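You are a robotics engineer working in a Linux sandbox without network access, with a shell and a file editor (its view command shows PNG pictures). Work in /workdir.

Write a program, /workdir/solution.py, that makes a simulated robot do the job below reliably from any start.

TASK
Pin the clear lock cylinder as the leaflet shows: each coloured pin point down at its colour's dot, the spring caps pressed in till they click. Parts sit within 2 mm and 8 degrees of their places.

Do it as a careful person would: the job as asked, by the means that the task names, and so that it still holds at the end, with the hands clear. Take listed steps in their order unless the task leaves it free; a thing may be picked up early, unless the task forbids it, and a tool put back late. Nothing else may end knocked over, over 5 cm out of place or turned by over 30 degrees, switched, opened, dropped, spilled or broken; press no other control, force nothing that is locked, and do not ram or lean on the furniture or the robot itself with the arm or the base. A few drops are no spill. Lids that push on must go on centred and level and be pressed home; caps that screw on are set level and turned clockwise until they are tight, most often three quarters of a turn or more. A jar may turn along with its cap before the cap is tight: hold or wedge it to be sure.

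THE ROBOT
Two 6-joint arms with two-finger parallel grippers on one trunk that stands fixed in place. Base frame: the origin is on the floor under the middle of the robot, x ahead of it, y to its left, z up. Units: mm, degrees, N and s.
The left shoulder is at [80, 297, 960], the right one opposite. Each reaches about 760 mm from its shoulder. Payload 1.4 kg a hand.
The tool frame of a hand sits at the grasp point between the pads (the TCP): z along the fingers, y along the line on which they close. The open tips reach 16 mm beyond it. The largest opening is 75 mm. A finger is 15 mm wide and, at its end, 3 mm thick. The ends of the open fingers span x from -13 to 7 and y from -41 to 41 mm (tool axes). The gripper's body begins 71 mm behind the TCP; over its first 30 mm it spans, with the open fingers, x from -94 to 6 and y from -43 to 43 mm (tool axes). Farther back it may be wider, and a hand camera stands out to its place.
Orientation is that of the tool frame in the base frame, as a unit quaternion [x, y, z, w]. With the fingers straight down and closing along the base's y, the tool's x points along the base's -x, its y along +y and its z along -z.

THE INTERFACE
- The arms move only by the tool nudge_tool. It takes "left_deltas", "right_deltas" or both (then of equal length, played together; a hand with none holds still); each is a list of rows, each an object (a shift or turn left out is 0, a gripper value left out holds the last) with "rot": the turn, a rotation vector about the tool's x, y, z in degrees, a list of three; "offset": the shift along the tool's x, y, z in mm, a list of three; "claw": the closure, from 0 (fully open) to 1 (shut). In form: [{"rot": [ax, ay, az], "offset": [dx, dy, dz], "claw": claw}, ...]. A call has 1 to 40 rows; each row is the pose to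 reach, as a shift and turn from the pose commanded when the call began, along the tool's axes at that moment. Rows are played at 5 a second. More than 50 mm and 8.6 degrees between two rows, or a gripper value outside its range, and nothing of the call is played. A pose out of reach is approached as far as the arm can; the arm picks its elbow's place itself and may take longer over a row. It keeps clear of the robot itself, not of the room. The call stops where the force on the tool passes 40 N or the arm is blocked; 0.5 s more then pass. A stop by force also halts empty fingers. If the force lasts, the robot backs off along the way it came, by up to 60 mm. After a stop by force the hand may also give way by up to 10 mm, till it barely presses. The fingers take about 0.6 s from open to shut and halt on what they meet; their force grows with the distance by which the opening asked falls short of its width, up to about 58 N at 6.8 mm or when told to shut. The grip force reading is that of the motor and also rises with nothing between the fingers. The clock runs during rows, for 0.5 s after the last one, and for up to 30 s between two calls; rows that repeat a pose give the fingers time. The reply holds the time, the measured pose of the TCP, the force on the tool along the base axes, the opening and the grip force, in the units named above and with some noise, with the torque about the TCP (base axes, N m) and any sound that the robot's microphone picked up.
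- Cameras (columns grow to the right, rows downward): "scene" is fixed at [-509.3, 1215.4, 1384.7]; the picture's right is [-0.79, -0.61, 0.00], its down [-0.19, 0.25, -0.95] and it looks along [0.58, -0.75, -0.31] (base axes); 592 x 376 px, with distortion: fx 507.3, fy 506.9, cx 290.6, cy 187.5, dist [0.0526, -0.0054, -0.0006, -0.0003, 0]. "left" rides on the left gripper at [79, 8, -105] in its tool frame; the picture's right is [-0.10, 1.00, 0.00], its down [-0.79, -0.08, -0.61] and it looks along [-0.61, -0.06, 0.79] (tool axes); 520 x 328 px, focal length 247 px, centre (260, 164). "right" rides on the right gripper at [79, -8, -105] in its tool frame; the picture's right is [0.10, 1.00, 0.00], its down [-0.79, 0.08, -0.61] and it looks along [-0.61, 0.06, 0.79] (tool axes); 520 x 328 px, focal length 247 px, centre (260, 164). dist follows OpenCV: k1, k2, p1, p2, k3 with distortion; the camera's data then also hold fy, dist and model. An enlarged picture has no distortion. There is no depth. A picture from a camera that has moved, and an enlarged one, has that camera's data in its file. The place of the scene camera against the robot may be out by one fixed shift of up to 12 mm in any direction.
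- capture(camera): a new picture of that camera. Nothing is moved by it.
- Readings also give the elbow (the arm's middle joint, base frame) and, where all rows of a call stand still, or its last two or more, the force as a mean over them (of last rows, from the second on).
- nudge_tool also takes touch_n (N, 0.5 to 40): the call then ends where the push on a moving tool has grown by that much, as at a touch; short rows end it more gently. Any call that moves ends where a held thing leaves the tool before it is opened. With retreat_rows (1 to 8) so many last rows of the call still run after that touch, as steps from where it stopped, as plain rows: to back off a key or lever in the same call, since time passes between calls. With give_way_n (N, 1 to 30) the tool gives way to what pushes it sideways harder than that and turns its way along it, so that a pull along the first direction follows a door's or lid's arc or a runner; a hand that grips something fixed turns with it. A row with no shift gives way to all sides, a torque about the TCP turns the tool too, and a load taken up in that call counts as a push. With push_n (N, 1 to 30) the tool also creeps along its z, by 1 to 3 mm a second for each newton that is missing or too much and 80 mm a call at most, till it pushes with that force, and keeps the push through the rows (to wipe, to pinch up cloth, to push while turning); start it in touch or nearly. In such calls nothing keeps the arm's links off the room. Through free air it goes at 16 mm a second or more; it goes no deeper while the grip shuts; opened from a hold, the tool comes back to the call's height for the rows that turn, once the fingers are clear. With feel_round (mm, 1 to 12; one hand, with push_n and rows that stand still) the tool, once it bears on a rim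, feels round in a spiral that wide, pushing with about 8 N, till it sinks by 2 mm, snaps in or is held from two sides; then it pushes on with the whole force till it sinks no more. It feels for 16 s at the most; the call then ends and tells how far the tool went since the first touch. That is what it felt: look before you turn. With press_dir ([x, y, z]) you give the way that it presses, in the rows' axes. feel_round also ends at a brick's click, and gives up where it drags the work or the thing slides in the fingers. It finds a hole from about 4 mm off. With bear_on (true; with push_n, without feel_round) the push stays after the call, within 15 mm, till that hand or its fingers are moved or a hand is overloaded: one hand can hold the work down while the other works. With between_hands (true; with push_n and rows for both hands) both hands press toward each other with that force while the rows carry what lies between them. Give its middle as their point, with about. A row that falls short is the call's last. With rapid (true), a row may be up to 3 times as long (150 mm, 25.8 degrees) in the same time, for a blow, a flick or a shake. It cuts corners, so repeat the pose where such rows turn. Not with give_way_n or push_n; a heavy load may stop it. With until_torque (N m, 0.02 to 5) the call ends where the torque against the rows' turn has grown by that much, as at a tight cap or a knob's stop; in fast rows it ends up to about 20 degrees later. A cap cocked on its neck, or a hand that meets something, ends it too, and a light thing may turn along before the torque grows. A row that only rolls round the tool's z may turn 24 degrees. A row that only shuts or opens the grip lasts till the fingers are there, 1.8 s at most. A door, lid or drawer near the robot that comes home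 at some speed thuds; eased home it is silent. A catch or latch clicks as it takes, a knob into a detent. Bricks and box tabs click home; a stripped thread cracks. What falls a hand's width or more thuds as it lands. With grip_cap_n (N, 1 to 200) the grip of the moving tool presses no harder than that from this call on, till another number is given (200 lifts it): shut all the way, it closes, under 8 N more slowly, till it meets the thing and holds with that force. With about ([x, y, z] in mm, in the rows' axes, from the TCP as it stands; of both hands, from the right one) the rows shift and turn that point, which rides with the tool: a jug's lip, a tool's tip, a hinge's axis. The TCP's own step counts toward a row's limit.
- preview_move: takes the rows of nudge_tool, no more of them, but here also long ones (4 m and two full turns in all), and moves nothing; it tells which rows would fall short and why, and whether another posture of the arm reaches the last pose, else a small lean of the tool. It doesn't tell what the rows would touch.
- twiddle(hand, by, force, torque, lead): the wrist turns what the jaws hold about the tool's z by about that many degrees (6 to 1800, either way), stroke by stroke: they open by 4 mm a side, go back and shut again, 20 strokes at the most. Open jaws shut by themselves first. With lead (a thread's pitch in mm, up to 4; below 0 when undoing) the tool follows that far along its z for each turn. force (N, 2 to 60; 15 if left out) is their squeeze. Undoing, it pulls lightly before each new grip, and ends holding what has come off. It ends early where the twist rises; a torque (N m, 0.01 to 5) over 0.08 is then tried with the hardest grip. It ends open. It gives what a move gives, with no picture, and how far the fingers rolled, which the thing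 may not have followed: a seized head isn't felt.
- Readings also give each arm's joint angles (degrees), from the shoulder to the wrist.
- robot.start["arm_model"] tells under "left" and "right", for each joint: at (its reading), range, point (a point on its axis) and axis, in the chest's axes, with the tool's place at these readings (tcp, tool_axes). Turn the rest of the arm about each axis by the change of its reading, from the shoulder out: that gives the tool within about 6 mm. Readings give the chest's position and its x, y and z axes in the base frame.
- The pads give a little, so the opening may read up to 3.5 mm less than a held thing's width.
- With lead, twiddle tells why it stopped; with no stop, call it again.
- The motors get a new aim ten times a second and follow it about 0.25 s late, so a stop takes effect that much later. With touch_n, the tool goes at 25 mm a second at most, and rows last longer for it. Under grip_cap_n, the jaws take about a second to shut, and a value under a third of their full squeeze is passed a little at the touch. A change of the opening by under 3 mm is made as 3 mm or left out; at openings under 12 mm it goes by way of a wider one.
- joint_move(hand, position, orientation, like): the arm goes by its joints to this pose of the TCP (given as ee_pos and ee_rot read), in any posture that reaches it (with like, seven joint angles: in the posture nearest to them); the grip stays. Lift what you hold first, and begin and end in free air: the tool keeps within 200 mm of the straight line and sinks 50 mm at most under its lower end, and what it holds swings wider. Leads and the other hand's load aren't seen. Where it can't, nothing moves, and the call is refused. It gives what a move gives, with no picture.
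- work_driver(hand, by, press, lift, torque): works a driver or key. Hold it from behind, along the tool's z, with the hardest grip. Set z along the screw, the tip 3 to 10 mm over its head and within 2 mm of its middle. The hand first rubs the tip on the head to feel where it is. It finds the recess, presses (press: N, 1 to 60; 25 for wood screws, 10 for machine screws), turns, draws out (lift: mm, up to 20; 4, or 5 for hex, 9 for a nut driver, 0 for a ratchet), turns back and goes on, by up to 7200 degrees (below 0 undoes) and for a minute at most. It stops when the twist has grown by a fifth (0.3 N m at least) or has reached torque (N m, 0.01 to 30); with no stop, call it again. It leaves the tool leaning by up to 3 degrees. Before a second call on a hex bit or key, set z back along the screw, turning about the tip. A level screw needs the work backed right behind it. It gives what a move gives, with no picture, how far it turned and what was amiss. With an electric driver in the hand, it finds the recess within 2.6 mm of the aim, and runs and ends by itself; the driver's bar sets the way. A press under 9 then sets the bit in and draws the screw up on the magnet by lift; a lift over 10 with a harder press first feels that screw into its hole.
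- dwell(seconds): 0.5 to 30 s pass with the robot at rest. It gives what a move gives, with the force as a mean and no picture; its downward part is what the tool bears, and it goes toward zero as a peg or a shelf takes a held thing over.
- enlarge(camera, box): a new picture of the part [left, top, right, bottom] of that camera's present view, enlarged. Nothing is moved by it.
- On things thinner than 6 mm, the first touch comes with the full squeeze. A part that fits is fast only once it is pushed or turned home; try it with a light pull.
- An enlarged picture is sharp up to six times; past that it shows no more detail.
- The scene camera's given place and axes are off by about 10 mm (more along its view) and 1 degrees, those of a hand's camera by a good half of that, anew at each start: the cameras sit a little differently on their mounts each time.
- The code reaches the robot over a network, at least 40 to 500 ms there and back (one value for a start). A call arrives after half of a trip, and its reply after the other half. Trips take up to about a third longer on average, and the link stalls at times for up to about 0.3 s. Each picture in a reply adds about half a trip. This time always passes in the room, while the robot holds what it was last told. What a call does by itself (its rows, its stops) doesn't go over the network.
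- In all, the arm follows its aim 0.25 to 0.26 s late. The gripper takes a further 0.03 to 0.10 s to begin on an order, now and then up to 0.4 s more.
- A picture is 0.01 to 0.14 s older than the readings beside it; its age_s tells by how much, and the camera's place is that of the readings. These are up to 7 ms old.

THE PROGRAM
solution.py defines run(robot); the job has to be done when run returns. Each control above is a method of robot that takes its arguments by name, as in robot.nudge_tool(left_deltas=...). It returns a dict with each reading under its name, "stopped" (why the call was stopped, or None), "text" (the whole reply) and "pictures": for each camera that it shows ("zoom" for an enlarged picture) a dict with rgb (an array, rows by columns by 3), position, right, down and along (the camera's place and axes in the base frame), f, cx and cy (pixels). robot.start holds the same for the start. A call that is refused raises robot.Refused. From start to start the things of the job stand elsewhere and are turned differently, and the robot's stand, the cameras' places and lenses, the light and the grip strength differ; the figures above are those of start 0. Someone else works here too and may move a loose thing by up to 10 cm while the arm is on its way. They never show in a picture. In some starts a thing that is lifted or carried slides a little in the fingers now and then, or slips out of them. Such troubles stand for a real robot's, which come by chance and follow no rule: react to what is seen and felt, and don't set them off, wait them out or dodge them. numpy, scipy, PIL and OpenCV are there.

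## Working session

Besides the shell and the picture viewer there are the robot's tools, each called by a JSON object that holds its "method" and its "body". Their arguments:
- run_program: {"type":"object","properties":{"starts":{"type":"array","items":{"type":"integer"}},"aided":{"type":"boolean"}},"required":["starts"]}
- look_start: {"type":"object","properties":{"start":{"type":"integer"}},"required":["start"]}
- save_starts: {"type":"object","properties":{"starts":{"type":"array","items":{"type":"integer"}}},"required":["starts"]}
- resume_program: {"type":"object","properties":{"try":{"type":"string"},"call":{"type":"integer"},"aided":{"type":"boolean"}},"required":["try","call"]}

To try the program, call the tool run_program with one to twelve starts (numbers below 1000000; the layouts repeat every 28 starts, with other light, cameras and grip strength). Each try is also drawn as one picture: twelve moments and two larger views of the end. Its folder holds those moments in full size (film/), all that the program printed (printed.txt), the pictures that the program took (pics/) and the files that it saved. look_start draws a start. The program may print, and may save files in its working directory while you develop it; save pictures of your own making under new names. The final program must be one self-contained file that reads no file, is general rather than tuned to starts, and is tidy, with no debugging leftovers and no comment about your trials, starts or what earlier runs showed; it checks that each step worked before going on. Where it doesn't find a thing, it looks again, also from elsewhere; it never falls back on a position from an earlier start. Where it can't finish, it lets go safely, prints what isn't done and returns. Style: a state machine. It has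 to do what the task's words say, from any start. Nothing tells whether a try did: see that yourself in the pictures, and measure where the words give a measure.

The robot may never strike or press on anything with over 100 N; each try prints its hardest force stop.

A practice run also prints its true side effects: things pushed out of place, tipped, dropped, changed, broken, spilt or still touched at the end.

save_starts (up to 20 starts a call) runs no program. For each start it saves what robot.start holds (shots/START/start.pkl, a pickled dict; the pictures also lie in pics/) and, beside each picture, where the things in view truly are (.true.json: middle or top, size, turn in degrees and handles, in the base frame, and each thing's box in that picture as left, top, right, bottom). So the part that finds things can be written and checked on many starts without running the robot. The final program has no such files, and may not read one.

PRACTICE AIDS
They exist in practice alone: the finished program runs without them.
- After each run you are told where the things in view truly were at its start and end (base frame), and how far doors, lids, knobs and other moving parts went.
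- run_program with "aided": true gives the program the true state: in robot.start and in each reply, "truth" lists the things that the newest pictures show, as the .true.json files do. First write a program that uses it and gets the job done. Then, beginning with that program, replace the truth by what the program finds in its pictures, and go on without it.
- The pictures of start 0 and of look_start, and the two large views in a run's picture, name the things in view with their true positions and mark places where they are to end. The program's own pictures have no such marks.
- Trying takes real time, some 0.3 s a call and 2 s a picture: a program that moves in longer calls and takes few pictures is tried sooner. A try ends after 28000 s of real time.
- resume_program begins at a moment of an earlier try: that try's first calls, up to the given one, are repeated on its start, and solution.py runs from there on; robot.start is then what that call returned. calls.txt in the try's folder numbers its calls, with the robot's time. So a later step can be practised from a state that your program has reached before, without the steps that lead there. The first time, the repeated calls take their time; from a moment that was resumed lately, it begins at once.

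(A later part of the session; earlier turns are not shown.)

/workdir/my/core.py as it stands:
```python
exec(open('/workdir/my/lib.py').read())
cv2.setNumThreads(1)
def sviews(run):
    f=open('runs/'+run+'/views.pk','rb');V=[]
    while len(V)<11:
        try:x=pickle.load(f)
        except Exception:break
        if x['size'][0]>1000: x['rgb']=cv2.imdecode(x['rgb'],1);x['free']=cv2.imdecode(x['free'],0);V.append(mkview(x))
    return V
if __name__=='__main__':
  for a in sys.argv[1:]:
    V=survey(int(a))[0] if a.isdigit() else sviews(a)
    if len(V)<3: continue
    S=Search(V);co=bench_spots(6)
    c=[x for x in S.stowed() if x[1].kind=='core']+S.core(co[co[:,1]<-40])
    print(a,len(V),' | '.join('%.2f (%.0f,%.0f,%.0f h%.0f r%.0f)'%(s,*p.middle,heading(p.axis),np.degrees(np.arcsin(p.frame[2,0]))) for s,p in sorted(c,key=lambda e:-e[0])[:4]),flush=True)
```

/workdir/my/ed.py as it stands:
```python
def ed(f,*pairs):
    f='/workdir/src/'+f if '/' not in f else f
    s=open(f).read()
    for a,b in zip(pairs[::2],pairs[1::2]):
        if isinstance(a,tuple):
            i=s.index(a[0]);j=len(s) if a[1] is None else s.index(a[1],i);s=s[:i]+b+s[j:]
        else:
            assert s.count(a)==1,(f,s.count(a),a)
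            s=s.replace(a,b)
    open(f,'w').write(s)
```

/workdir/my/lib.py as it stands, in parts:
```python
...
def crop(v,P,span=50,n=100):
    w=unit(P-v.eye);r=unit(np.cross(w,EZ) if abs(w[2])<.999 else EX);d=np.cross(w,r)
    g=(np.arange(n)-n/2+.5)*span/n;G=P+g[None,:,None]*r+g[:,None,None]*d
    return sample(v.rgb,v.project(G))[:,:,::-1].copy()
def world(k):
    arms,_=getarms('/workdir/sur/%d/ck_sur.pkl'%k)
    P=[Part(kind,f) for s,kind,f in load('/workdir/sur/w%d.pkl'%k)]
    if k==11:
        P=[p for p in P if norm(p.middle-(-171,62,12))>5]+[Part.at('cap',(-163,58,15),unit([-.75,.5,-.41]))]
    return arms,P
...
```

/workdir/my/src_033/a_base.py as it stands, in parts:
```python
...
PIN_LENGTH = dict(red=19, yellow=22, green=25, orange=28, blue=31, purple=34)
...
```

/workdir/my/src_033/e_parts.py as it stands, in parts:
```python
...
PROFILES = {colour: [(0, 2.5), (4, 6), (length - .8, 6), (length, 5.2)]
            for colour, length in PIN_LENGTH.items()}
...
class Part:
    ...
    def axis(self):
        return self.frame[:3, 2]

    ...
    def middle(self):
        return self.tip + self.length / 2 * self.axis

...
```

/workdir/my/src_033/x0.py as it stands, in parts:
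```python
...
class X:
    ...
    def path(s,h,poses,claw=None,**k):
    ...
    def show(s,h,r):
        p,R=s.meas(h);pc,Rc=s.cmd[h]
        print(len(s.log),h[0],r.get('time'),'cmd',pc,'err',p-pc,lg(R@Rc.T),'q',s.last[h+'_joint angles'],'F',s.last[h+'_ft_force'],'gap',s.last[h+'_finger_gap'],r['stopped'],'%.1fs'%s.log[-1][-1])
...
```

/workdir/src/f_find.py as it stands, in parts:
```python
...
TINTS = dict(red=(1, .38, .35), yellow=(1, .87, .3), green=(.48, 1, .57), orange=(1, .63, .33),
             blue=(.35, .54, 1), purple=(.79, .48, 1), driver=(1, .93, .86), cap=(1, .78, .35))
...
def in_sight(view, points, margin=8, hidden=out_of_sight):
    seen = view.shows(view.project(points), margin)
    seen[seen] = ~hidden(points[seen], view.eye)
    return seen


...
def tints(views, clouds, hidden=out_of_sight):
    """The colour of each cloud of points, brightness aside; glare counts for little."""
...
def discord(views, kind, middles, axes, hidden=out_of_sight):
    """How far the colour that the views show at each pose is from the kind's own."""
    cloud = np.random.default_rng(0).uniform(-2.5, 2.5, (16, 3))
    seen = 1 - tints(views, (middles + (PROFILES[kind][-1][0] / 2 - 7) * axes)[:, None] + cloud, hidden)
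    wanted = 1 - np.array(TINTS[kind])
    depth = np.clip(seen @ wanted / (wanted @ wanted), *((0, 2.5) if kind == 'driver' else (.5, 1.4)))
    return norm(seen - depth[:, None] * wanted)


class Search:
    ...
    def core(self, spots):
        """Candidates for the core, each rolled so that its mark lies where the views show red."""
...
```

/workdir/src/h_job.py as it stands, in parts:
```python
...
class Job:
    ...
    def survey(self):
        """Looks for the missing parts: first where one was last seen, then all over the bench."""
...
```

```bash
cd /workdir; export OMP_NUM_THREADS=1 OPENBLAS_NUM_THREADS=1; python3 - <<'E'
exec(open('my/ed.py').read())
ed('f_find.py',("    cloud = np.random.default_rng(0).uniform(-2.5, 2.5, (16, 3))","    wanted = 1 - np.array(TINTS[kind])"),
"""    cloud = np.random.default_rng(0).uniform(-2.5, 2.5, (20, 3))
    below_top = np.linspace(6, 13 if kind in PIN_LENGTH else 7, len(cloud))[:, None]
    seen = 1 - tints(views, middles[:, None] + (PROFILES[kind][-1][0] / 2 - below_top) * axes.reshape(-1, 1, 3)
                     + cloud, hidden)
""")
E
cat > my/t.py <<'E'
__name__='x'
exec(open('/workdir/my/core.py').read())
ims=[]
for a in [os.path.basename(f)[:-4] for f in sorted(glob.glob('my/cand/*.pkl'))]:
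    V=survey(int(a))[0] if a.isdigit() else sviews(a)
    for p in world(int(a.split('start')[-1])%28)[1]:
        if p.small:
            d=discord(V,p.kind,p.middle[None],p.axis[None])[0];S=[v for v in V if in_sight(v,p.middle[None])[0]]
            if d>.11 and not(p.kind=='cap' and p.axis[2]>.9) or len(S)<2:
                print(a,p.kind,p.middle.round(),round(d,2),len(S));ims+=[crop(v,p.middle,60,100) for v in S[:1]]
show(ims,10)
E
python3 my/t.py; grep -E "SELECT|PLAN cap" runs/036_start47/out.txt | cut -c1-100
```

```text
0 cap [-122.  -50.   31.] 0.04 0
0 cap [-122.   76.   31.] 0.07 0
0 cap [-122.  118.   31.] 0.06 0
0 cap [-122.   34.   30.] 0.04 0
0 cap [-122.   -8.   31.] 0.05 0
0 red [-77. 363.   6.] 0.0 1
035_start33 cap [-122.   76.   31.] 0.28 0
035_start33 cap [-122.  -50.   31.] 0.03 0
035_start35 cap [-122.   -8.   31.] 0.01 0
035_start35 cap [-122.  -92.   31.] 0.03 0
035_start35 cap [-122.   34.   31.] 0.02 0
035_start35 cap [-144.   69.   18.] 0.0 1
035_start36 cap [-122.   -8.   31.] 0.01 0
035_start36 cap [-122.  -50.   31.] 0.01 0
035_start36 cap [-122.  -92.   31.] 0.01 0
035_start36 cap [-122.  118.   31.] 0.03 0
035_start36 cap [-122.   34.   31.] 0.01 0
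035_start39 cap [-122.  -50.   31.] 0.04 0
035_start39 cap [-122.  -92.   31.] 0.03 0
035_start39 cap [-122.   76.   31.] 0.02 0
035_start39 cap [-122.  118.   31.] 0.03 0
035_start43 cap [-122.   -8.   31.] 0.01 0
035_start43 cap [-122.   76.   30.] 0.04 0
035_start43 cap [-122.  -50.   31.] 0.03 0
035_start44 cap [-122.   76.   31.] 0.0 0
035_start45 cap [-122.  118.   31.] 0.01 0
035_start45 cap [-122.  -92.   31.] 0.02 0
035_start45 cap [-122.   -8.   31.] 0.03 0
035_start45 cap [-122.   76.   31.] 0.05 0
035_start45 cap [-122.  -50.   31.] 0.02 0
035_start48 cap [-122.   76.   31.] 0.01 0
035_start48 cap [-122.  -92.   31.] 0.01 0
035_start48 cap [-122.   34.   31.] 0.0 0
035_start52 cap [-122.   34.   31.] 0.05 0
035_start52 cap [-122.  118.   31.] 0.31 0
035_start55 cap [-122.   34.   31.] 0.03 0
035_start55 cap [-122.   76.   31.] 0.03 0
035_start55 cap [-122.   -8.   31.] 0.02 0
035_start55 cap [-122.  -50.   31.] 0.05 0
035_start55 cap [-122.  -92.   31.] 0.04 0
036_start42 cap [-122.   -8.   31.] 0.02 0
036_start42 cap [-122.  118.   31.] 0.04 0
036_start42 cap [-122.   76.   31.] 0.04 0
036_start42 cap [-122.   34.   31.] 0.03 0
036_start42 cap [-122.  -50.   31.] 0.02 0
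036_start47 cap [-122.  118.   31.] 0.34 0
036_start47 cap [-122.   -8.   31.] 0.0 0
036_start47 cap [-122.   76.   31.] 0.03 0
036_start49 cap [-122.  -50.   31.] 0.02 0
036_start49 cap [-122.   -8.   31.] 0.1 0
036_start49 cap [-122.  118.   31.] 0.02 0
036_start49 cap [-122.   34.   31.] 0.34 0
036_start53 cap [-122.  -50.   31.] 0.03 0
036_start53 cap [-122.   -8.   31.] 0.04 0
036_start53 cap [-122.  -92.   31.] 0.03 0
036_start53 cap [-122.  118.   31.] 0.04 0
036_start53 cap [-122.   34.   30.] 0.29 0
036_start54 cap [-122.   -8.   31.] 0.01 0
036_start54 cap [-122.   34.   31.] 0.03 0
036_start54 cap [-145.  115.   18.] 0.0 1
036_start58 cap [-122.   34.   31.] 0.0 0
036_start58 cap [-122.   76.   31.] 0.02 0
036_start58 cap [-122.   -8.   31.] 0.08 0
036_start61 cap [-122.   76.   31.] 0.01 0
036_start61 cap [-122.  -50.   31.] 0.0 0
036_start65 cap [-122.  -92.   31.] 0.01 0
036_start65 cap [-122.   34.   30.] 0.04 0
036_start65 cap [-122.   -8.   30.] 0.02 0
036_start65 cap [-122.  -50.   31.] 0.01 0
036_start79 cap [-122.   76.   31.] 0.01 0
036_start79 cap [-122.   -8.   31.] 0.0 0
036_start79 cap [-122.  -50.   31.] 0.0 0
036_start84 cap [-122.  -50.   31.] 0.08 0
036_start84 cap [-122.   76.   31.] 0.24 0
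036_start84 cap [-122.  118.   31.] 0.31 0
036_start84 cap [-122.   34.   30.] 0.06 0
036_start84 cap [-122.   -8.   31.] 0.08 0
1 cap [-122.  -50.   31.] 0.0 0
1 cap [-122.  118.   31.] 0.01 0
1 cap [-122.   -8.   31.] 0.0 0
10 cap [-122.   76.   31.] 0.03 0
10 cap [-122.   34.   31.] 0.03 0
11 cap [-122.  -50.   31.] 0.02 0
11 cap [-122.  -92.   31.] 0.02 0
11 cap [-122.   76.   31.] 0.06 0
11 cap [-122.  118.   31.] 0.06 0
11 cap [-163.   58.   15.] 0.16 3
12 cap [-122.  -50.   31.] 0.03 0
12 cap [-122.   -8.   31.] 0.01 0
12 cap [-122.   76.   31.] 0.03 0
13 cap [-122.   76.   31.] 0.05 0
13 cap [-122.  -92.   31.] 0.02 0
14 cap [-122.   -8.   31.] 0.04 0
14 cap [-122.  118.   31.] 0.05 0
14 cap [-122.   76.   31.] 0.06 0
14 cap [-122.   34.   31.] 0.03 0
14 cap [-122.  -50.   31.] 0.09 0
15 cap [-122.   -8.   31.] 0.0 0
15 cap [-122.   76.   30.] 0.03 0
15 cap [-122.  -50.   31.] 0.0 0
16 cap [-122.   76.   31.] 0.04 0
17 cap [-122.  118.   31.] 0.02 0
17 cap [-122.  -92.   31.] 0.07 0
17 cap [-122.   -8.   31.] 0.03 0
17 cap [-122.   76.   31.] 0.13 0
17 cap [-122.  -50.   31.] 0.03 0
18 cap [-122.  118.   31.] 0.01 0
18 cap [-122.   34.   31.] 0.02 0
18 cap [-122.   -8.   31.] 0.01 0
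18 cap [-122.   76.   31.] 0.02 0
19 cap [-122.  118.   31.] 0.02 0
19 cap [-122.   -8.   31.] 0.02 0
19 cap [-122.   76.   31.] 0.12 0
2 cap [-122.   34.   31.] 0.01 0
2 cap [-122.   76.   31.] 0.02 0
2 cap [-122.   -8.   31.] 0.05 0
20 cap [-122.   76.   31.] 0.09 0
20 cap [-122.  -92.   31.] 0.04 0
20 cap [-122.   34.   31.] 0.02 0
21 cap [-122.  -50.   31.] 0.03 0
21 cap [-122.   -8.   31.] 0.01 0
21 cap [-122.  118.   31.] 0.02 0
21 cap [-122.   34.   31.] 0.02 0
22 cap [-122.   -8.   31.] 0.01 0
22 cap [-122.   76.   31.] 0.02 0
23 cap [-122.   76.   31.] 0.06 0
23 cap [-122.   -8.   31.] 0.01 0
23 cap [-122.  -50.   31.] 0.01 0
24 cap [-122.   34.   31.] 0.01 0
24 cap [-122.  118.   31.] 0.02 0
25 cap [-122.  -50.   31.] 0.01 0
25 cap [-122.   -8.   31.] 0.04 0
25 cap [-122.  -92.   31.] 0.04 0
25 cap [-122.  118.   31.] 0.02 0
25 cap [-122.   34.   30.] 0.04 0
26 cap [-122.   -8.   31.] 0.02 0
26 cap [-122.   34.   31.] 0.04 0
27 cap [-122.   34.   31.] 0.0 0
27 cap [-122.   76.   31.] 0.01 0
27 cap [-122.   -8.   31.] 0.0 0
27 cap [-122.  -50.   31.] 0.03 0
27 cap [-122.  -92.   31.] 0.02 0
3 cap [-122.   76.   31.] 0.01 0
3 cap [-122.  -50.   31.] 0.02 0
3 cap [-122.  -92.   31.] 0.01 0
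4 cap [-122.   34.   31.] 0.02 0
4 cap [-122.  118.   31.] 0.02 0
5 cap [-122.   76.   31.] 0.01 0
5 cap [-122.  -50.   31.] 0.01 0
6 cap [-122.  -50.   31.] 0.02 0
6 cap [-122.   76.   31.] 0.01 0
7 cap [-122.   -8.   31.] 0.04 0
7 cap [-122.  -92.   31.] 0.03 0
7 cap [-122.   34.   31.] 0.02 0
8 cap [-122.   -8.   31.] 0.02 0
8 cap [-122.  -50.   31.] 0.02 0
8 cap [-122.  -92.   31.] 0.02 0
8 cap [-122.  118.   31.] 0.01 0
8 cap [-122.   34.   31.] 0.02 0
9 cap [-122.  -92.   31.] 0.01 0
9 cap [-122.   34.   30.] 0.03 0
9 cap [-122.   -8.   30.] 0.03 0
9 cap [-122.  -50.   31.] 0.02 0
#128 SELECT {'core': 1, 'key': 1, 'driver': 6, 'cap': 6, 'red': 1, 'yellow': 1, 'green': 1, 'orange'
#131 PLAN cap(-168.0,-109.2,13.8 h41 t58) right hole 11 cost 5.16 1.6 3.56 w 16 26 z [ 0.91  0.   -0
#523 PLAN cap(-190.6,-23.7,7.1 h92 t84) right hole 5 cost 6.97 4.4 2.54 w 16 26 z [ 1.    0.   -0.09
#557 PLAN cap(-172.2,24.3,7.1 h105 t84) right hole 3 cost 12.89 6.0 6.87 w 16 26 z [ 0.97  0.   -0.2
#592 PLAN cap(-122.0,-8.0,30.5 h52 t0) right hole 4 cost 7.09 5.2 1.88 w 16 26 z [ 0.57  0.   -0.82]
#626 PLAN cap(-121.8,118.0,30.5 h-171 t0) right hole 0 cost 7.49 5.8 1.68 w 16 26 z [ 0.64  0.   -0.
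#658 PLAN cap(-121.8,76.0,30.6 h-125 t0) right hole 1 cost 7.37 5.8 1.56 w 16 26 z [ 0.64  0.   -0.7
#688 PLAN cap(-122.0,-92.0,30.5 h0 t0) right hole 2 cost 7.16 5.2 1.91 w 16 26 z [ 0.57  0.   -0.82]
```

```bash
cd /workdir; wc -l src/*.py; cat src/h_job.py
```

```text
   202 src/a_base.py
   356 src/b_edges.py
   106 src/c_room.py
   406 src/d_arm.py
   129 src/dev.py
   191 src/e_parts.py
   403 src/f_find.py
   295 src/g_plan.py
   533 src/h_job.py
    31 src/kin0.py
    40 src/x0.py
    82 src/x1.py
  2774 total
# ---------------------------------------------------------------- the job

KIT = collections.Counter(core=1, key=1, driver=6, cap=6, **dict.fromkeys(PIN_LENGTH, 1))
BENCH_MIDDLE = np.array([-50, 100, 0])
MOST_SETBACKS = 30


class Job:
    """The state machine. Each state is a method that returns the next one."""

    def __init__(self, robot):
        self.robot = robot
        self.arms = [Arm(robot, 'left'), Arm(robot, 'right')]
        self.arms[0].other, self.arms[1].other = self.arms[::-1]
        self.rng = np.random.default_rng(1)
        self.loose = []                             # parts whose places are known, not yet fitted
        self.seated = {}                            # core and key, once they are in
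        self.stacks = [[] for _ in CHAMBERS]        # what each chamber holds
        self.clicked = set()                        # chambers whose caps are home
        self.dots = None                            # each chamber's colour
        self.last_seen = None                       # where a part went missing
        self.ghosts = []                            # parts that were not where they seemed to be
        self.pending = None                         # the state that a setback must not skip
        self.arm = self.part = self.plan = self.site = self.goal = self.gap = None
        self.layer = self.tries = self.setbacks = 0

    # ---- getting about

    def parts(self):
        return self.loose + [part.moved(Lock.frame) for part in sum(self.stacks, [*self.seated.values()])]

    def rods(self, but=None):
        return (rods_of(part for part in self.parts() if part is not but)
                + body_rods(*[arm.root[:3, 3] for arm in self.arms]))

    def go(self, arm, q, gap=None):
        """Takes an arm to other joint readings by a free way, the other arm resting at home."""
        if joint_room(q) < -2:
            raise Trouble(f'the {arm.name} hand cannot reach')
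        if q is not arm.home:
            self.park(arm.other)
        self.arm = arm
        if gap is not None and gap < arm.gap - 3:
            arm.grip(gap)
        rods = self.rods() + [(ball[:3], EZ, ball[3], ball[3] + 10) for ball in arm.other.balls()]
        balls = np.vstack([hand_balls(width) for width in {arm.gap, arm.gap if gap is None else gap}])
        if arm.held:
            balls = np.vstack([balls, carried(arm.held.frame, arm.held.balls())])

        def room(path):
            return clearance(np.array([np.vstack([carried(arm.tool(at), balls), link_balls(arm.root, at)])
                                       for at in path]), rods)

        if not arm.travel(*arm.route(q, room), gap=gap):
            raise Trouble(f'the {arm.name} arm was stopped on its way')

    def park(self, arm):
        if np.abs(arm.q - arm.home).max() > 5:
            self.go(arm, arm.home)

    def peer(self, point, sight, distance):
        """Brings the camera that suits best to look at a point along a direction."""
        def fault(eyes):
            return 100 * norm(unit(point - eyes) - unit(sight))

        places = [(arm, viewpoint(arm, point, distance, fault, self.rods())) for arm in self.arms]
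        arm, q = min(places, key=lambda place: fault(apply(place[0].tool(place[1]), place[0].lens[:3, 3]))
                     + 20 * (place[0] is not self.arm))
        self.go(arm, q)
        return arm

    def watch(self, arm, *sights):
        """Close-ups, each given as (point, span), with the hand's place corrected by them."""
        views = arm.at_rest(lambda: [arm.snap(), *itertools.starmap(arm.close_up, sights)])
        arm.locate(views, self.rods() + (arm.load().rods() if arm.held else []))
        return views[1:]

    # ---- finding the kit and the hands' true places

    def find_kit(self, arm):
        ahead = -25 * arm.side
        if arm.other.in_kit is not None:
            ahead = heading(apply(arm.other.shoulder @ inv(arm.other.root), (-90, 40, 0)) - arm.shoulder[:3, 3])
        for posture, sweep in itertools.product(((22, 88, 76), (5, 100, 72), (30, 70, 70)), (0, -15, 15)):
            arm.travel(np.array([ahead + sweep * arm.side, *posture, 0, 0]))
            view = arm.snap()
            view.camera = shifted(arm.shoulder @ forward(arm.q) @ arm.mount, -BENCH_HEIGHT * EZ)
            camera = find_kit(view)
            if camera is not None:
                arm.in_kit = shifted(arm.shoulder, camera[:3, 3] - view.eye - BENCH_HEIGHT * EZ)
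                x, information, *_ = fit_camera([view], camera, np.diag([1, 1, 1, .2, .2, .2])**2)
                arm.learn(camera @ twist(x), information)
                return
        raise Trouble(f'the {arm.name} camera does not find the kit')

    def calibrate(self, arm):
        """Looks at the kit from ever more different postures, then at the fingers."""
        rng, matched = np.random.default_rng(0), 0
        for _ in range(20000):
            target = rng.uniform((-120, 100 * arm.side, MAT_Z), (0, 160 + 100 * arm.side, MAT_Z))
            axes = attitude(rng.uniform(-100, 100), rng.uniform(-25, 25), rng.normal() * 12)
            sight, lens = axes @ (-.45, 0, .89), axes @ arm.mount[:3, 3]
            distance = (rng.uniform(180, 215) + lens[2] - MAT_Z) / sight[2]
            q = arm.solve(pose(axes, target + sight * distance - lens))
            if joint_room(q) > 2 and q[2] < 135 and abs(q[4]) < 40 and np.abs(q - arm.q).max() < 25 + 20 * matched:
                arm.travel(q)
                matched += arm.locate([arm.at_rest(arm.snap)])
                if matched >= 7:
                    arm.learn_fingers()
                    if arm.knows_fingers:
                        return
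        raise Trouble(f'the {arm.name} hand cannot be calibrated')

    def wake(self):
        for arm in self.arms:
            arm.anchor()
            arm.travel(arm.home, gap=0)
        for arm in self.arms:
            if not arm.knows_fingers:
                self.find_kit(arm)
                self.calibrate(arm)
                arm.travel(arm.home, gap=0)
        return self.survey

    # ---- finding the parts

    def overlook(self, count, middle, spread):
        """Views down on the bench, most of them round a place."""
        spots = bench_spots(30)
        weights = 1 / (1 + (norm(spots[:, :2] - middle[:2]) / spread)**4)
        views = []
        for arm, q in vantages(self.arms, spots, weights, count, self.rng):
            self.go(arm, q, gap=0)
            views.append(arm.at_rest(arm.panorama))
            arm.locate(views[-1:], self.rods())
        return views

    def missing(self):
        return KIT - collections.Counter(part.kind for part in self.parts())

    def forget(self, part):
        """Has a part looked for anew, doubting what was taken for it."""
        self.loose.remove(part)
        self.ghosts.append(part)

    def survey(self):
        """Looks for the missing parts: first where one was last seen, then all over the bench."""
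        rounds, views = [(11, BENCH_MIDDLE, 400, .2)], []
        if self.last_seen is not None and len(self.ghosts) < 2:
            rounds[:0] = [(3, self.last_seen, 80, .37), (3, self.last_seen, 160, .35)]
        self.last_seen = None
        for count, middle, spread, least in rounds:
            if not self.missing():
                break
            views += self.overlook(count, middle, spread)
            candidates = [(score - .08 * sum(overlap(part, ghost) for ghost in self.ghosts), part)
                          for score, part in Search(views).candidates(self.missing(), middle, 1.7 * spread)]
            self.loose += [refit(part, views, 1)[0]
                           for part in select(candidates, self.missing(), self.parts(), least)]
        return self.rescue if self.dots else self.read_dots

    def read_dots(self):
        middle, views = Lock.to_kit([DOT_X, np.mean(CHAMBERS), DOT_Z]), []
        for sight in ((1, 0, -.8), (1, .6, -1.5), (1, -.6, -.5)):
            views += self.watch(self.peer(middle, sight, 230), (middle, 90))
            order, margin = dot_colours(views)
            if margin > .25:
                self.dots = order
                return self.rescue
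        raise Trouble('the dots cannot be read')

    # ---- taking a part

    def kind_for(self, chamber):
        return (self.dots[chamber], 'driver', 'cap')[self.layer]

    def due(self):
        """The kinds and sites of which one is to be done next, by the leaflet's order."""
        for kind in ('core', 'key'):
            if kind not in self.seated:
                return [(kind, bore_site(kind))]
        self.layer = min(*map(len, self.stacks), 2)
        return [(self.kind_for(k), hole_site(k))
                for k, stack in enumerate(self.stacks) if len(stack) == self.layer]

    def rescue(self):
        """Plans to stand a cap in the rack that leans on the board's edge and could roll off the bench."""
        holes = [hole for hole in range(len(CHAMBERS), len(CHAMBERS + RACK))
                 if all(norm(part.middle - mouth_of(hole)) > 15 for part in self.loose)]
        for part in self.loose if self.setbacks < 4 and not self.seated else []:
            if part.kind == 'cap' and .2 < abs(part.axis[2]) < .98:
                source = site_of(part)
                plans = [best_plan(self.arms, 'cap', source, hole_site(hole), self.rods(part), EASY + 8)
                         for hole in holes]
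                if any(plans):
                    self.part, self.plan = part, min(filter(None, plans), key=lambda plan: plan.cost)
                    return self.approach
        return self.choose

    def choose(self):
        """Settles on a part and a plan for it: straight to its site, or by way of a better place."""
        due, options = self.due(), []
        self.pending, self.tries = None, 0
        if not due or self.setbacks >= MOST_SETBACKS:
            return self.finish
        for part in sorted(self.loose, key=lambda part: (part.axis[2] > .9) == (part.kind == 'cap')):
            sites = sorted((site for kind, site in due if kind == part.kind),
                           key=lambda site: abs(site.frames[0, 1, 3] - part.middle[1]))
            source = site_of(part)
            for site in sites[:1] + sites[1:][-1:]:
                plan = best_plan(self.arms, part.kind, source, site, self.rods(part), HOPELESS)
                options.append((plan.cost if plan else HOPELESS, plan, part, source, site))
                if options[-1][0] < EASY:
                    self.part, self.plan = part, plan
                    return self.approach
        for cost, plan, part, source, site in sorted(options, key=lambda option: option[0]):
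            if cost > EASY + 8:
                plan = relay_plan(self.arms, part.kind, source, site, self.rods(part),
                                  cost - 2 if plan else 2 * cost, self.rng) or plan
            if plan:
                self.part, self.plan = part, plan
                return self.approach
        for part in {option[2] for option in options}:
            self.forget(part)
        if 'key' in self.seated:
            self.pending = self.inspect
        raise Trouble(f'no {due[0][0]} is found within reach')

    def approach(self):
        """Brings the open fingers over the part and makes sure of how it lies."""
        arm, part, pick = self.plan.arm, self.part, self.plan.pick
        self.go(arm, arm.solve(backed(pick.tool, site_of(part).approach[2])), pick.gap)
        found = confirm(part, self.watch(arm, *sights_of(part)), self.rods(part))
        if found is None:
            self.forget(part)
            self.last_seen = part.middle
            raise Trouble(f'the {part.kind} is not where it was seen')
        change = found.frame @ inv(part.frame)
        if part.small:
            change = pose(swing(part.axis, found.axis), found.middle) @ pose(at=-part.middle)
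        much = norm(found.middle - part.middle) > 4 or norm(turn_of(change)) > 10
        part.frame, self.goal = found.frame, change @ pick.tool
        if much:
            raise Trouble(f'the {part.kind} lies otherwise than was thought')
        return self.grasp

    def grasp(self):
        arm, part, grip = self.arm, self.part, self.plan.grip
        around = opened(self.goal, (self.plan.pick.gap - grip.width) * part.small)
        above = backed(around, .8 * site_of(part).approach[2])
        if norm(arm.miss(above, 9 * EZ)[:2]) > 2.5:
            arm.glide(above, 6)
            arm.trim(above, 9 * EZ, (2, 2, 4), 3, 2)
        if not arm.glide(around, 6) or arm.miss(around, 9 * EZ)[2] < -5:
            raise Trouble(f'the fingers cannot get down to the {part.kind}')
        arm.trim(around, 9 * EZ, (1, 1, 1), 2)
        if around[2, 3] > self.goal[2, 3] + .7:
            arm.glide(self.goal)
        held = Part(part.kind, inv(arm.tool()) @ self.goal @ inv(grip.frame))
        arm.grip(0)
        if not max(grip.width - 7, 2) < arm.gap < grip.width + 2:
            arm.grip(self.plan.pick.gap)
            raise Trouble(f'the fingers missed the {part.kind}')
        self.loose.remove(part)
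        arm.held, self.site = squared(held), self.plan.site
        arm.glide(shifted(self.goal, site_of(part).approach), 6)
        return self.carry

    def gauge(self):
        """Finds how the held part sits in the fingers, and by how much that has changed."""
        arm, before = self.arm, self.arm.held
        if self.site.name == 'hole':
            self.watch(arm, (mouth_of(self.site.hole), 70))
        else:
            self.watch(arm)
        views = [arm.close_up(*sight) for sight in sights_of(arm.load())]
        found = fit_in_hand(before, arm.tool(), views)
        if found is None and self.site.name != 'mat':
            raise Trouble(f'the {before.kind} is not seen in the fingers')
        arm.held = found or before
        return angle(arm.held.axis, before.axis) + norm(arm.held.middle - before.middle)

    def carry(self):
        """Takes the held part to where its way into the site begins."""
        arm, site = self.arm, self.site
        for _ in range(3):
            stand = site.release(arm, self.plan.grip._replace(frame=inv(arm.held.frame)), self.rods())
            self.goal, self.gap = stand.tool @ arm.held.frame, stand.gap
            self.go(arm, arm.solve(shifted(stand.tool, site.approach)))
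            if self.gauge() < 8:
                break
        return dict(bore=self.slide_in, hole=self.drop_in, mat=self.lay_down)[site.name]

    # ---- letting it go where it belongs

    def let_go(self, clear):
        """Opens the fingers and takes the hand to a pose clear of the part."""
        self.arm.held = None
        self.arm.grip(self.gap)
        self.arm.glide(clear, 6)

    def fitted(self, check):
        """Notes that a part has gone in, and which state is to make sure of it."""
        self.pending, self.ghosts = check, []
        for arm in self.arms:
            arm.shunned, arm.sounds = [], ''

    def lay_down(self):
        arm = self.arm
        tool = self.goal @ inv(arm.held.frame)
        arm.glide(shifted(tool, 3 * EZ), 6)
        arm.trim(shifted(tool, 2 * EZ), arm.held.middle, (3, 3, 1.5), 1.5, 3)
        arm.glide(shifted(tool, -.5 * EZ), 1)
        self.loose.insert(0, Part(arm.held.kind, self.goal))
        self.let_go(backed(arm.tool(), self.site.approach[2]))
        return self.choose

    def slide_in(self):
        """Feels the core into the housing, or the key into the core, and slides it along."""
        arm, kind = self.arm, self.arm.held.kind
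        way, last = TRAVEL[kind], (inv(seat_of(kind)) @ self.goal)[2, 3]
        inward = Lock.frame[:3, 1]

        def short():
            return apply(inv(seat_of(kind)), arm.load().tip)[2]

        def tool(back):
            return seat_of(kind, back) @ inv(arm.held.frame)

        def feel(rest, push, sideways):
            toward = unit(arm.miss(tool(short()), nose)[:3])
            arm.lean(rest, nose, sweeping(push * inward, sideways * toward))

        for _ in range(5):
            nose = apply(arm.held.frame, NOSE[kind])
            if short() > way + 20:
                arm.glide(tool(way + 12), 5)
            arm.trim(tool(way + 4), nose, (.7, 1.5, .8), .8, 4)
            arm.glide(tool(way - 2), 3)
            rest = arm.aim
            for sideways in (1.2, 1.6, 2, 2.4):
                if short() > way - 4:
                    feel(rest, 1.2, sideways)
            stalls, step = 3 * (short() > way - 3), 8
            while stalls < 3 and short() > last + 4:
                before = short()
                arm.glide(tool(max(before - step, last)), 5, push=arm.give(arm.q, nose, 1.5 * inward))
                if short() > before - 3:
                    feel(arm.aim, 1 + stalls, 2)
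                stalls, step = (stalls + 1, 8) if short() > before - 3 else (0, min(step + 6, 20))
            if short() < max(last + 8, 35):
                break
            arm.glide(tool(way + 12), 5)
            self.gauge()
        else:
            raise Trouble(f'the {kind} does not go in')
        arm.glide(arm.tool(), 5)
        self.seated[kind] = arm.load().moved(inv(Lock.frame))
        self.fitted(self.check_seat)
        self.let_go(arm.tool() @ pose(at=-55 * EZ))
        return self.push_home

    def push_home(self):
        """Pushes with the shut fingers on the end of the core, or of the key once that is in."""
        kind, part = list(self.seated.items())[-1]
        inward, short = Lock.frame[:3, 1], max(SEATED[kind][1] - part.tip[1], 0)
        arm, tool, pad = best_touch([self.arm, self.arm.other], apply(seat_of(kind), BUTT[kind]),
                                    -(short + 18) * inward, rods_of(self.loose))
        self.go(arm, arm.solve(shifted(tool, -(short + 18) * inward)), gap=0)
        arm.glide(shifted(tool, -2 * inward), 4, push=arm.give(arm.q, pad, inward))
        arm.lean(arm.aim, pad, (1 + .2 * min(self.tries, 3)) * np.r_[0:6, 5, 5, 3, 0][:, None] * inward)
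        arm.glide(shifted(arm.tool(), -15 * inward), 5)
        self.seated = {kind: Part(kind, pose(ALONG_BORE, SEATED[kind])) for kind in self.seated}
        self.tries += 1
        return self.check_seat

    def check_seat(self):
        """Looks how far core and key are in."""
        def fit(guess, shift):
            return guess.fit(views, np.diag([.3, .5, 2 * shift, .1, .1, 3])**2)

        kind, last = list(self.seated.items())[-1]
        front = Lock.to_kit([LOCK_X, LOCK_FRONT - 20 + last.tip[1] - SEATED[kind][1], BORE_Z])
        views = self.watch(self.peer(front, (1, .8, -1), 190), (front, 100))
        for part in self.seated.values():
            short = SEATED[part.kind][1] - part.tip[1]
            guesses = [Part(part.kind, seat_of(part.kind, short + more)) for more in (0, *range(-8, 72, 8))]
            found, share = best_fit(guesses[0], fit, guesses[1:], .6)
            if share > .35:
                part.frame = inv(Lock.frame) @ found.frame
        if share <= .35:
            self.last_seen, self.pending = Lock.to_kit(self.seated.pop(kind).middle), None
            raise Trouble(f'the {kind} is not seen in the lock')
        if all(abs(part.tip[1] - SEATED[part.kind][1]) < .9 + .3 * self.tries for part in self.seated.values()):
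            return self.choose
        if self.tries > 3:
            self.pending = self.push_home
            raise Trouble(f'the {kind} does not go home')
        return self.push_home

    def drop_in(self):
        """Feels a pin or cap into the mouth of its hole, and lets it go there."""
        arm, hole = self.arm, self.site.hole
        out = unit((mouth_of(hole) - arm.root[:3, 3]) * (1, 1, 0))

        def height():
            return (arm.load().tip - mouth_of(hole))[2]

        def astray():
            return norm((arm.load().tip - mouth_of(hole))[:2]) > 7

        def tool(above):
            return pose(self.goal[:3, :3], mouth_of(hole) + above * EZ + offset * out) @ inv(arm.held.frame)

        for offset in (-1, -2.5, .5, -1, -4, 2):
            arm.glide(tool(4), 4)
            arm.trim(tool(3), arm.held.tip, (.8, .8, 2), 1.5, 3)
            arm.glide(tool(-3), 2)
            for k in range(2):
                if height() > -5 and not astray():
                    share = np.linspace(0, 1, 13)[:, None]
                    round_about = (5 * np.cos(2 * np.pi * share) * out
                                   + 2.5 * np.sin(2 * np.pi * share) * np.cross(EZ, out))
                    arm.lean(arm.solve(tool(-1)), arm.held.tip, (k + .3 + share) / 3.3 * round_about - 3.5 * EZ)
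            if height() < -3.6 and not astray():
                arm.glide(tool(-sink_of(inv(arm.held.frame))), 3)
                if height() < -4:
                    break
            arm.glide(shifted(arm.tool(), (3 - min(height(), 0)) * EZ), 4)
            arm.glide(tool(10), 4)
            if self.gauge() > 8:
                return self.carry
        else:
            raise Trouble(f'the {arm.held.kind} does not go into its hole')
        if hole >= len(CHAMBERS):
            self.loose.append(Part('cap', pose(at=mouth_of(hole) - CAP_SHANK * EZ)))
            self.let_go(backed(arm.tool(), 25))
            return self.rescue
        self.stacks[hole].append(in_chamber(arm.held.kind, hole))
        self.fitted(self.inspect)
        self.let_go(backed(arm.tool(), 25))
        if self.unpressed():
            return self.press
        return self.inspect if len(set(map(len, self.stacks))) == 1 else self.choose

    def unpressed(self):
        return [k for k, stack in enumerate(self.stacks) if len(stack) == 3 and k not in self.clicked]

    def press(self):
        """Presses a cap with the shut fingertips, ever harder, till it clicks."""
        chamber = self.unpressed()[0]
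        cap = self.stacks[chamber][-1]
        top = Lock.to_kit(cap.tip + (cap.length + 1) * EZ)
        arm, tool, pad = best_touch([self.arm, self.arm.other], top, -EZ, rods_of(self.loose))
        self.go(arm, arm.solve(shifted(tool, 15 * EZ)), gap=0)
        self.watch(arm, (top, 60))
        arm.glide(shifted(tool, 4 * EZ), 4)
        arm.trim(shifted(tool, 3 * EZ), pad, (1, 1, 2), 2)
        arm.glide(shifted(tool, -EZ), 2)
        for force in range(8, 33, 4):
            centring = np.clip(.7 * arm.miss(tool, pad)[:3] * (1, 1, 0), -3, 3)
            growing = np.arange(force - 3 if force > 8 else 1, force + 1)[:, None]
            pressed = arm.lean(arm.solve(tool), pad, centring - growing * EZ)
            if not pressed or 'snap' in arm.sounds or norm(arm.miss(tool, pad)[:3] * (1, 1, .8)) > 6:
                break
        arm.lean(arm.q, pad, -np.linspace(force * pressed, 0, 6)[:, None] * EZ)
        arm.glide(shifted(tool, 20 * EZ))
        self.tries += 1
        if 'snap' not in arm.sounds:
            raise Trouble('a cap did not click')
        self.clicked.add(chamber)
        self.fitted(self.inspect)
        return self.inspect if len(set(map(len, self.stacks))) == 1 else self.choose

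    def inspect(self):
        """Looks through the housing's side which chambers hold their part of the layer in work."""
        parts = [in_chamber(self.kind_for(k), k) for k in range(len(CHAMBERS))]
        middle, seen = Lock.to_kit(LOCK_MIDDLE + (95, 105, 125)[self.layer] * EZ), set(self.clicked)
        for sight in ((1, 0, -.6), (1, .4, -.5), (1, -.4, -.7)):
            views = self.watch(self.peer(middle, sight, 220), (middle + 27 * EY, 70), (middle - 27 * EY, 70))
            seen |= {k for k, part in enumerate(parts) if seen_in_lock(part, views)}
            if seen >= {k for k, stack in enumerate(self.stacks) if len(stack) > self.layer}:
                break
        for k, stack in enumerate(self.stacks):
            stack[self.layer:] = [parts[k]] * (k in seen)
        return self.press if self.unpressed() and self.tries < 3 else self.survey

    # ---- when something goes wrong, and the end

    def recover(self):
        """Gets the hand clear, and what it holds laid down, and goes on from what is known."""
        arm, tired = self.arm, self.setbacks >= MOST_SETBACKS
        if arm is None:
            return self.finish if tired else self.wake
        arm.shunned.append(arm.tool())
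        if arm.held:
            if arm.held.kind != 'key' or tired:
                self.site = refuge(arm.held.kind, self.rods(), self.rng)
            return self.carry
        if arm.lost:
            part, arm.lost = arm.lost, None
            self.last_seen = part.middle
            if self.seated and self.site.name == 'hole' and norm(part.tip - mouth_of(self.site.hole)) < 30:
                self.pending = self.inspect
            if self.site.name == 'bore' and norm(part.tip - seat_of(part.kind)[:3, 3]) < TRAVEL[part.kind] - 10:
                self.seated[part.kind], self.pending = part.moved(inv(Lock.frame)), self.check_seat
        arm.travel(*arm.risen(arm.q, 40))
        return self.finish if tired else self.pending or self.survey

    def finish(self):
        for arm in self.arms:
            if self.arm is None:
                arm.travel(arm.home)
            else:
                self.park(arm)

    def report(self):
        left = [f'the {kind} is not in' for kind in ('core', 'key') if kind not in self.seated]
        for k, stack in enumerate(self.stacks):
            if k not in self.clicked:
                lacks = ('its key pin', 'its driver pin', 'its spring cap', 'the click of its cap')[len(stack)]
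                left.append(f'chamber {k + 1} lacks {lacks}')
        print('Not done: ' + '; '.join(left) if left else 'The cylinder is pinned.')

    def run(self, state):
        while state:
            try:
                state = state()
            except (Trouble, self.robot.Refused) as trouble:
                print('Setback:', trouble)
                self.setbacks += 1
                state = self.recover if self.setbacks < MOST_SETBACKS + 5 else None
        self.report()
```

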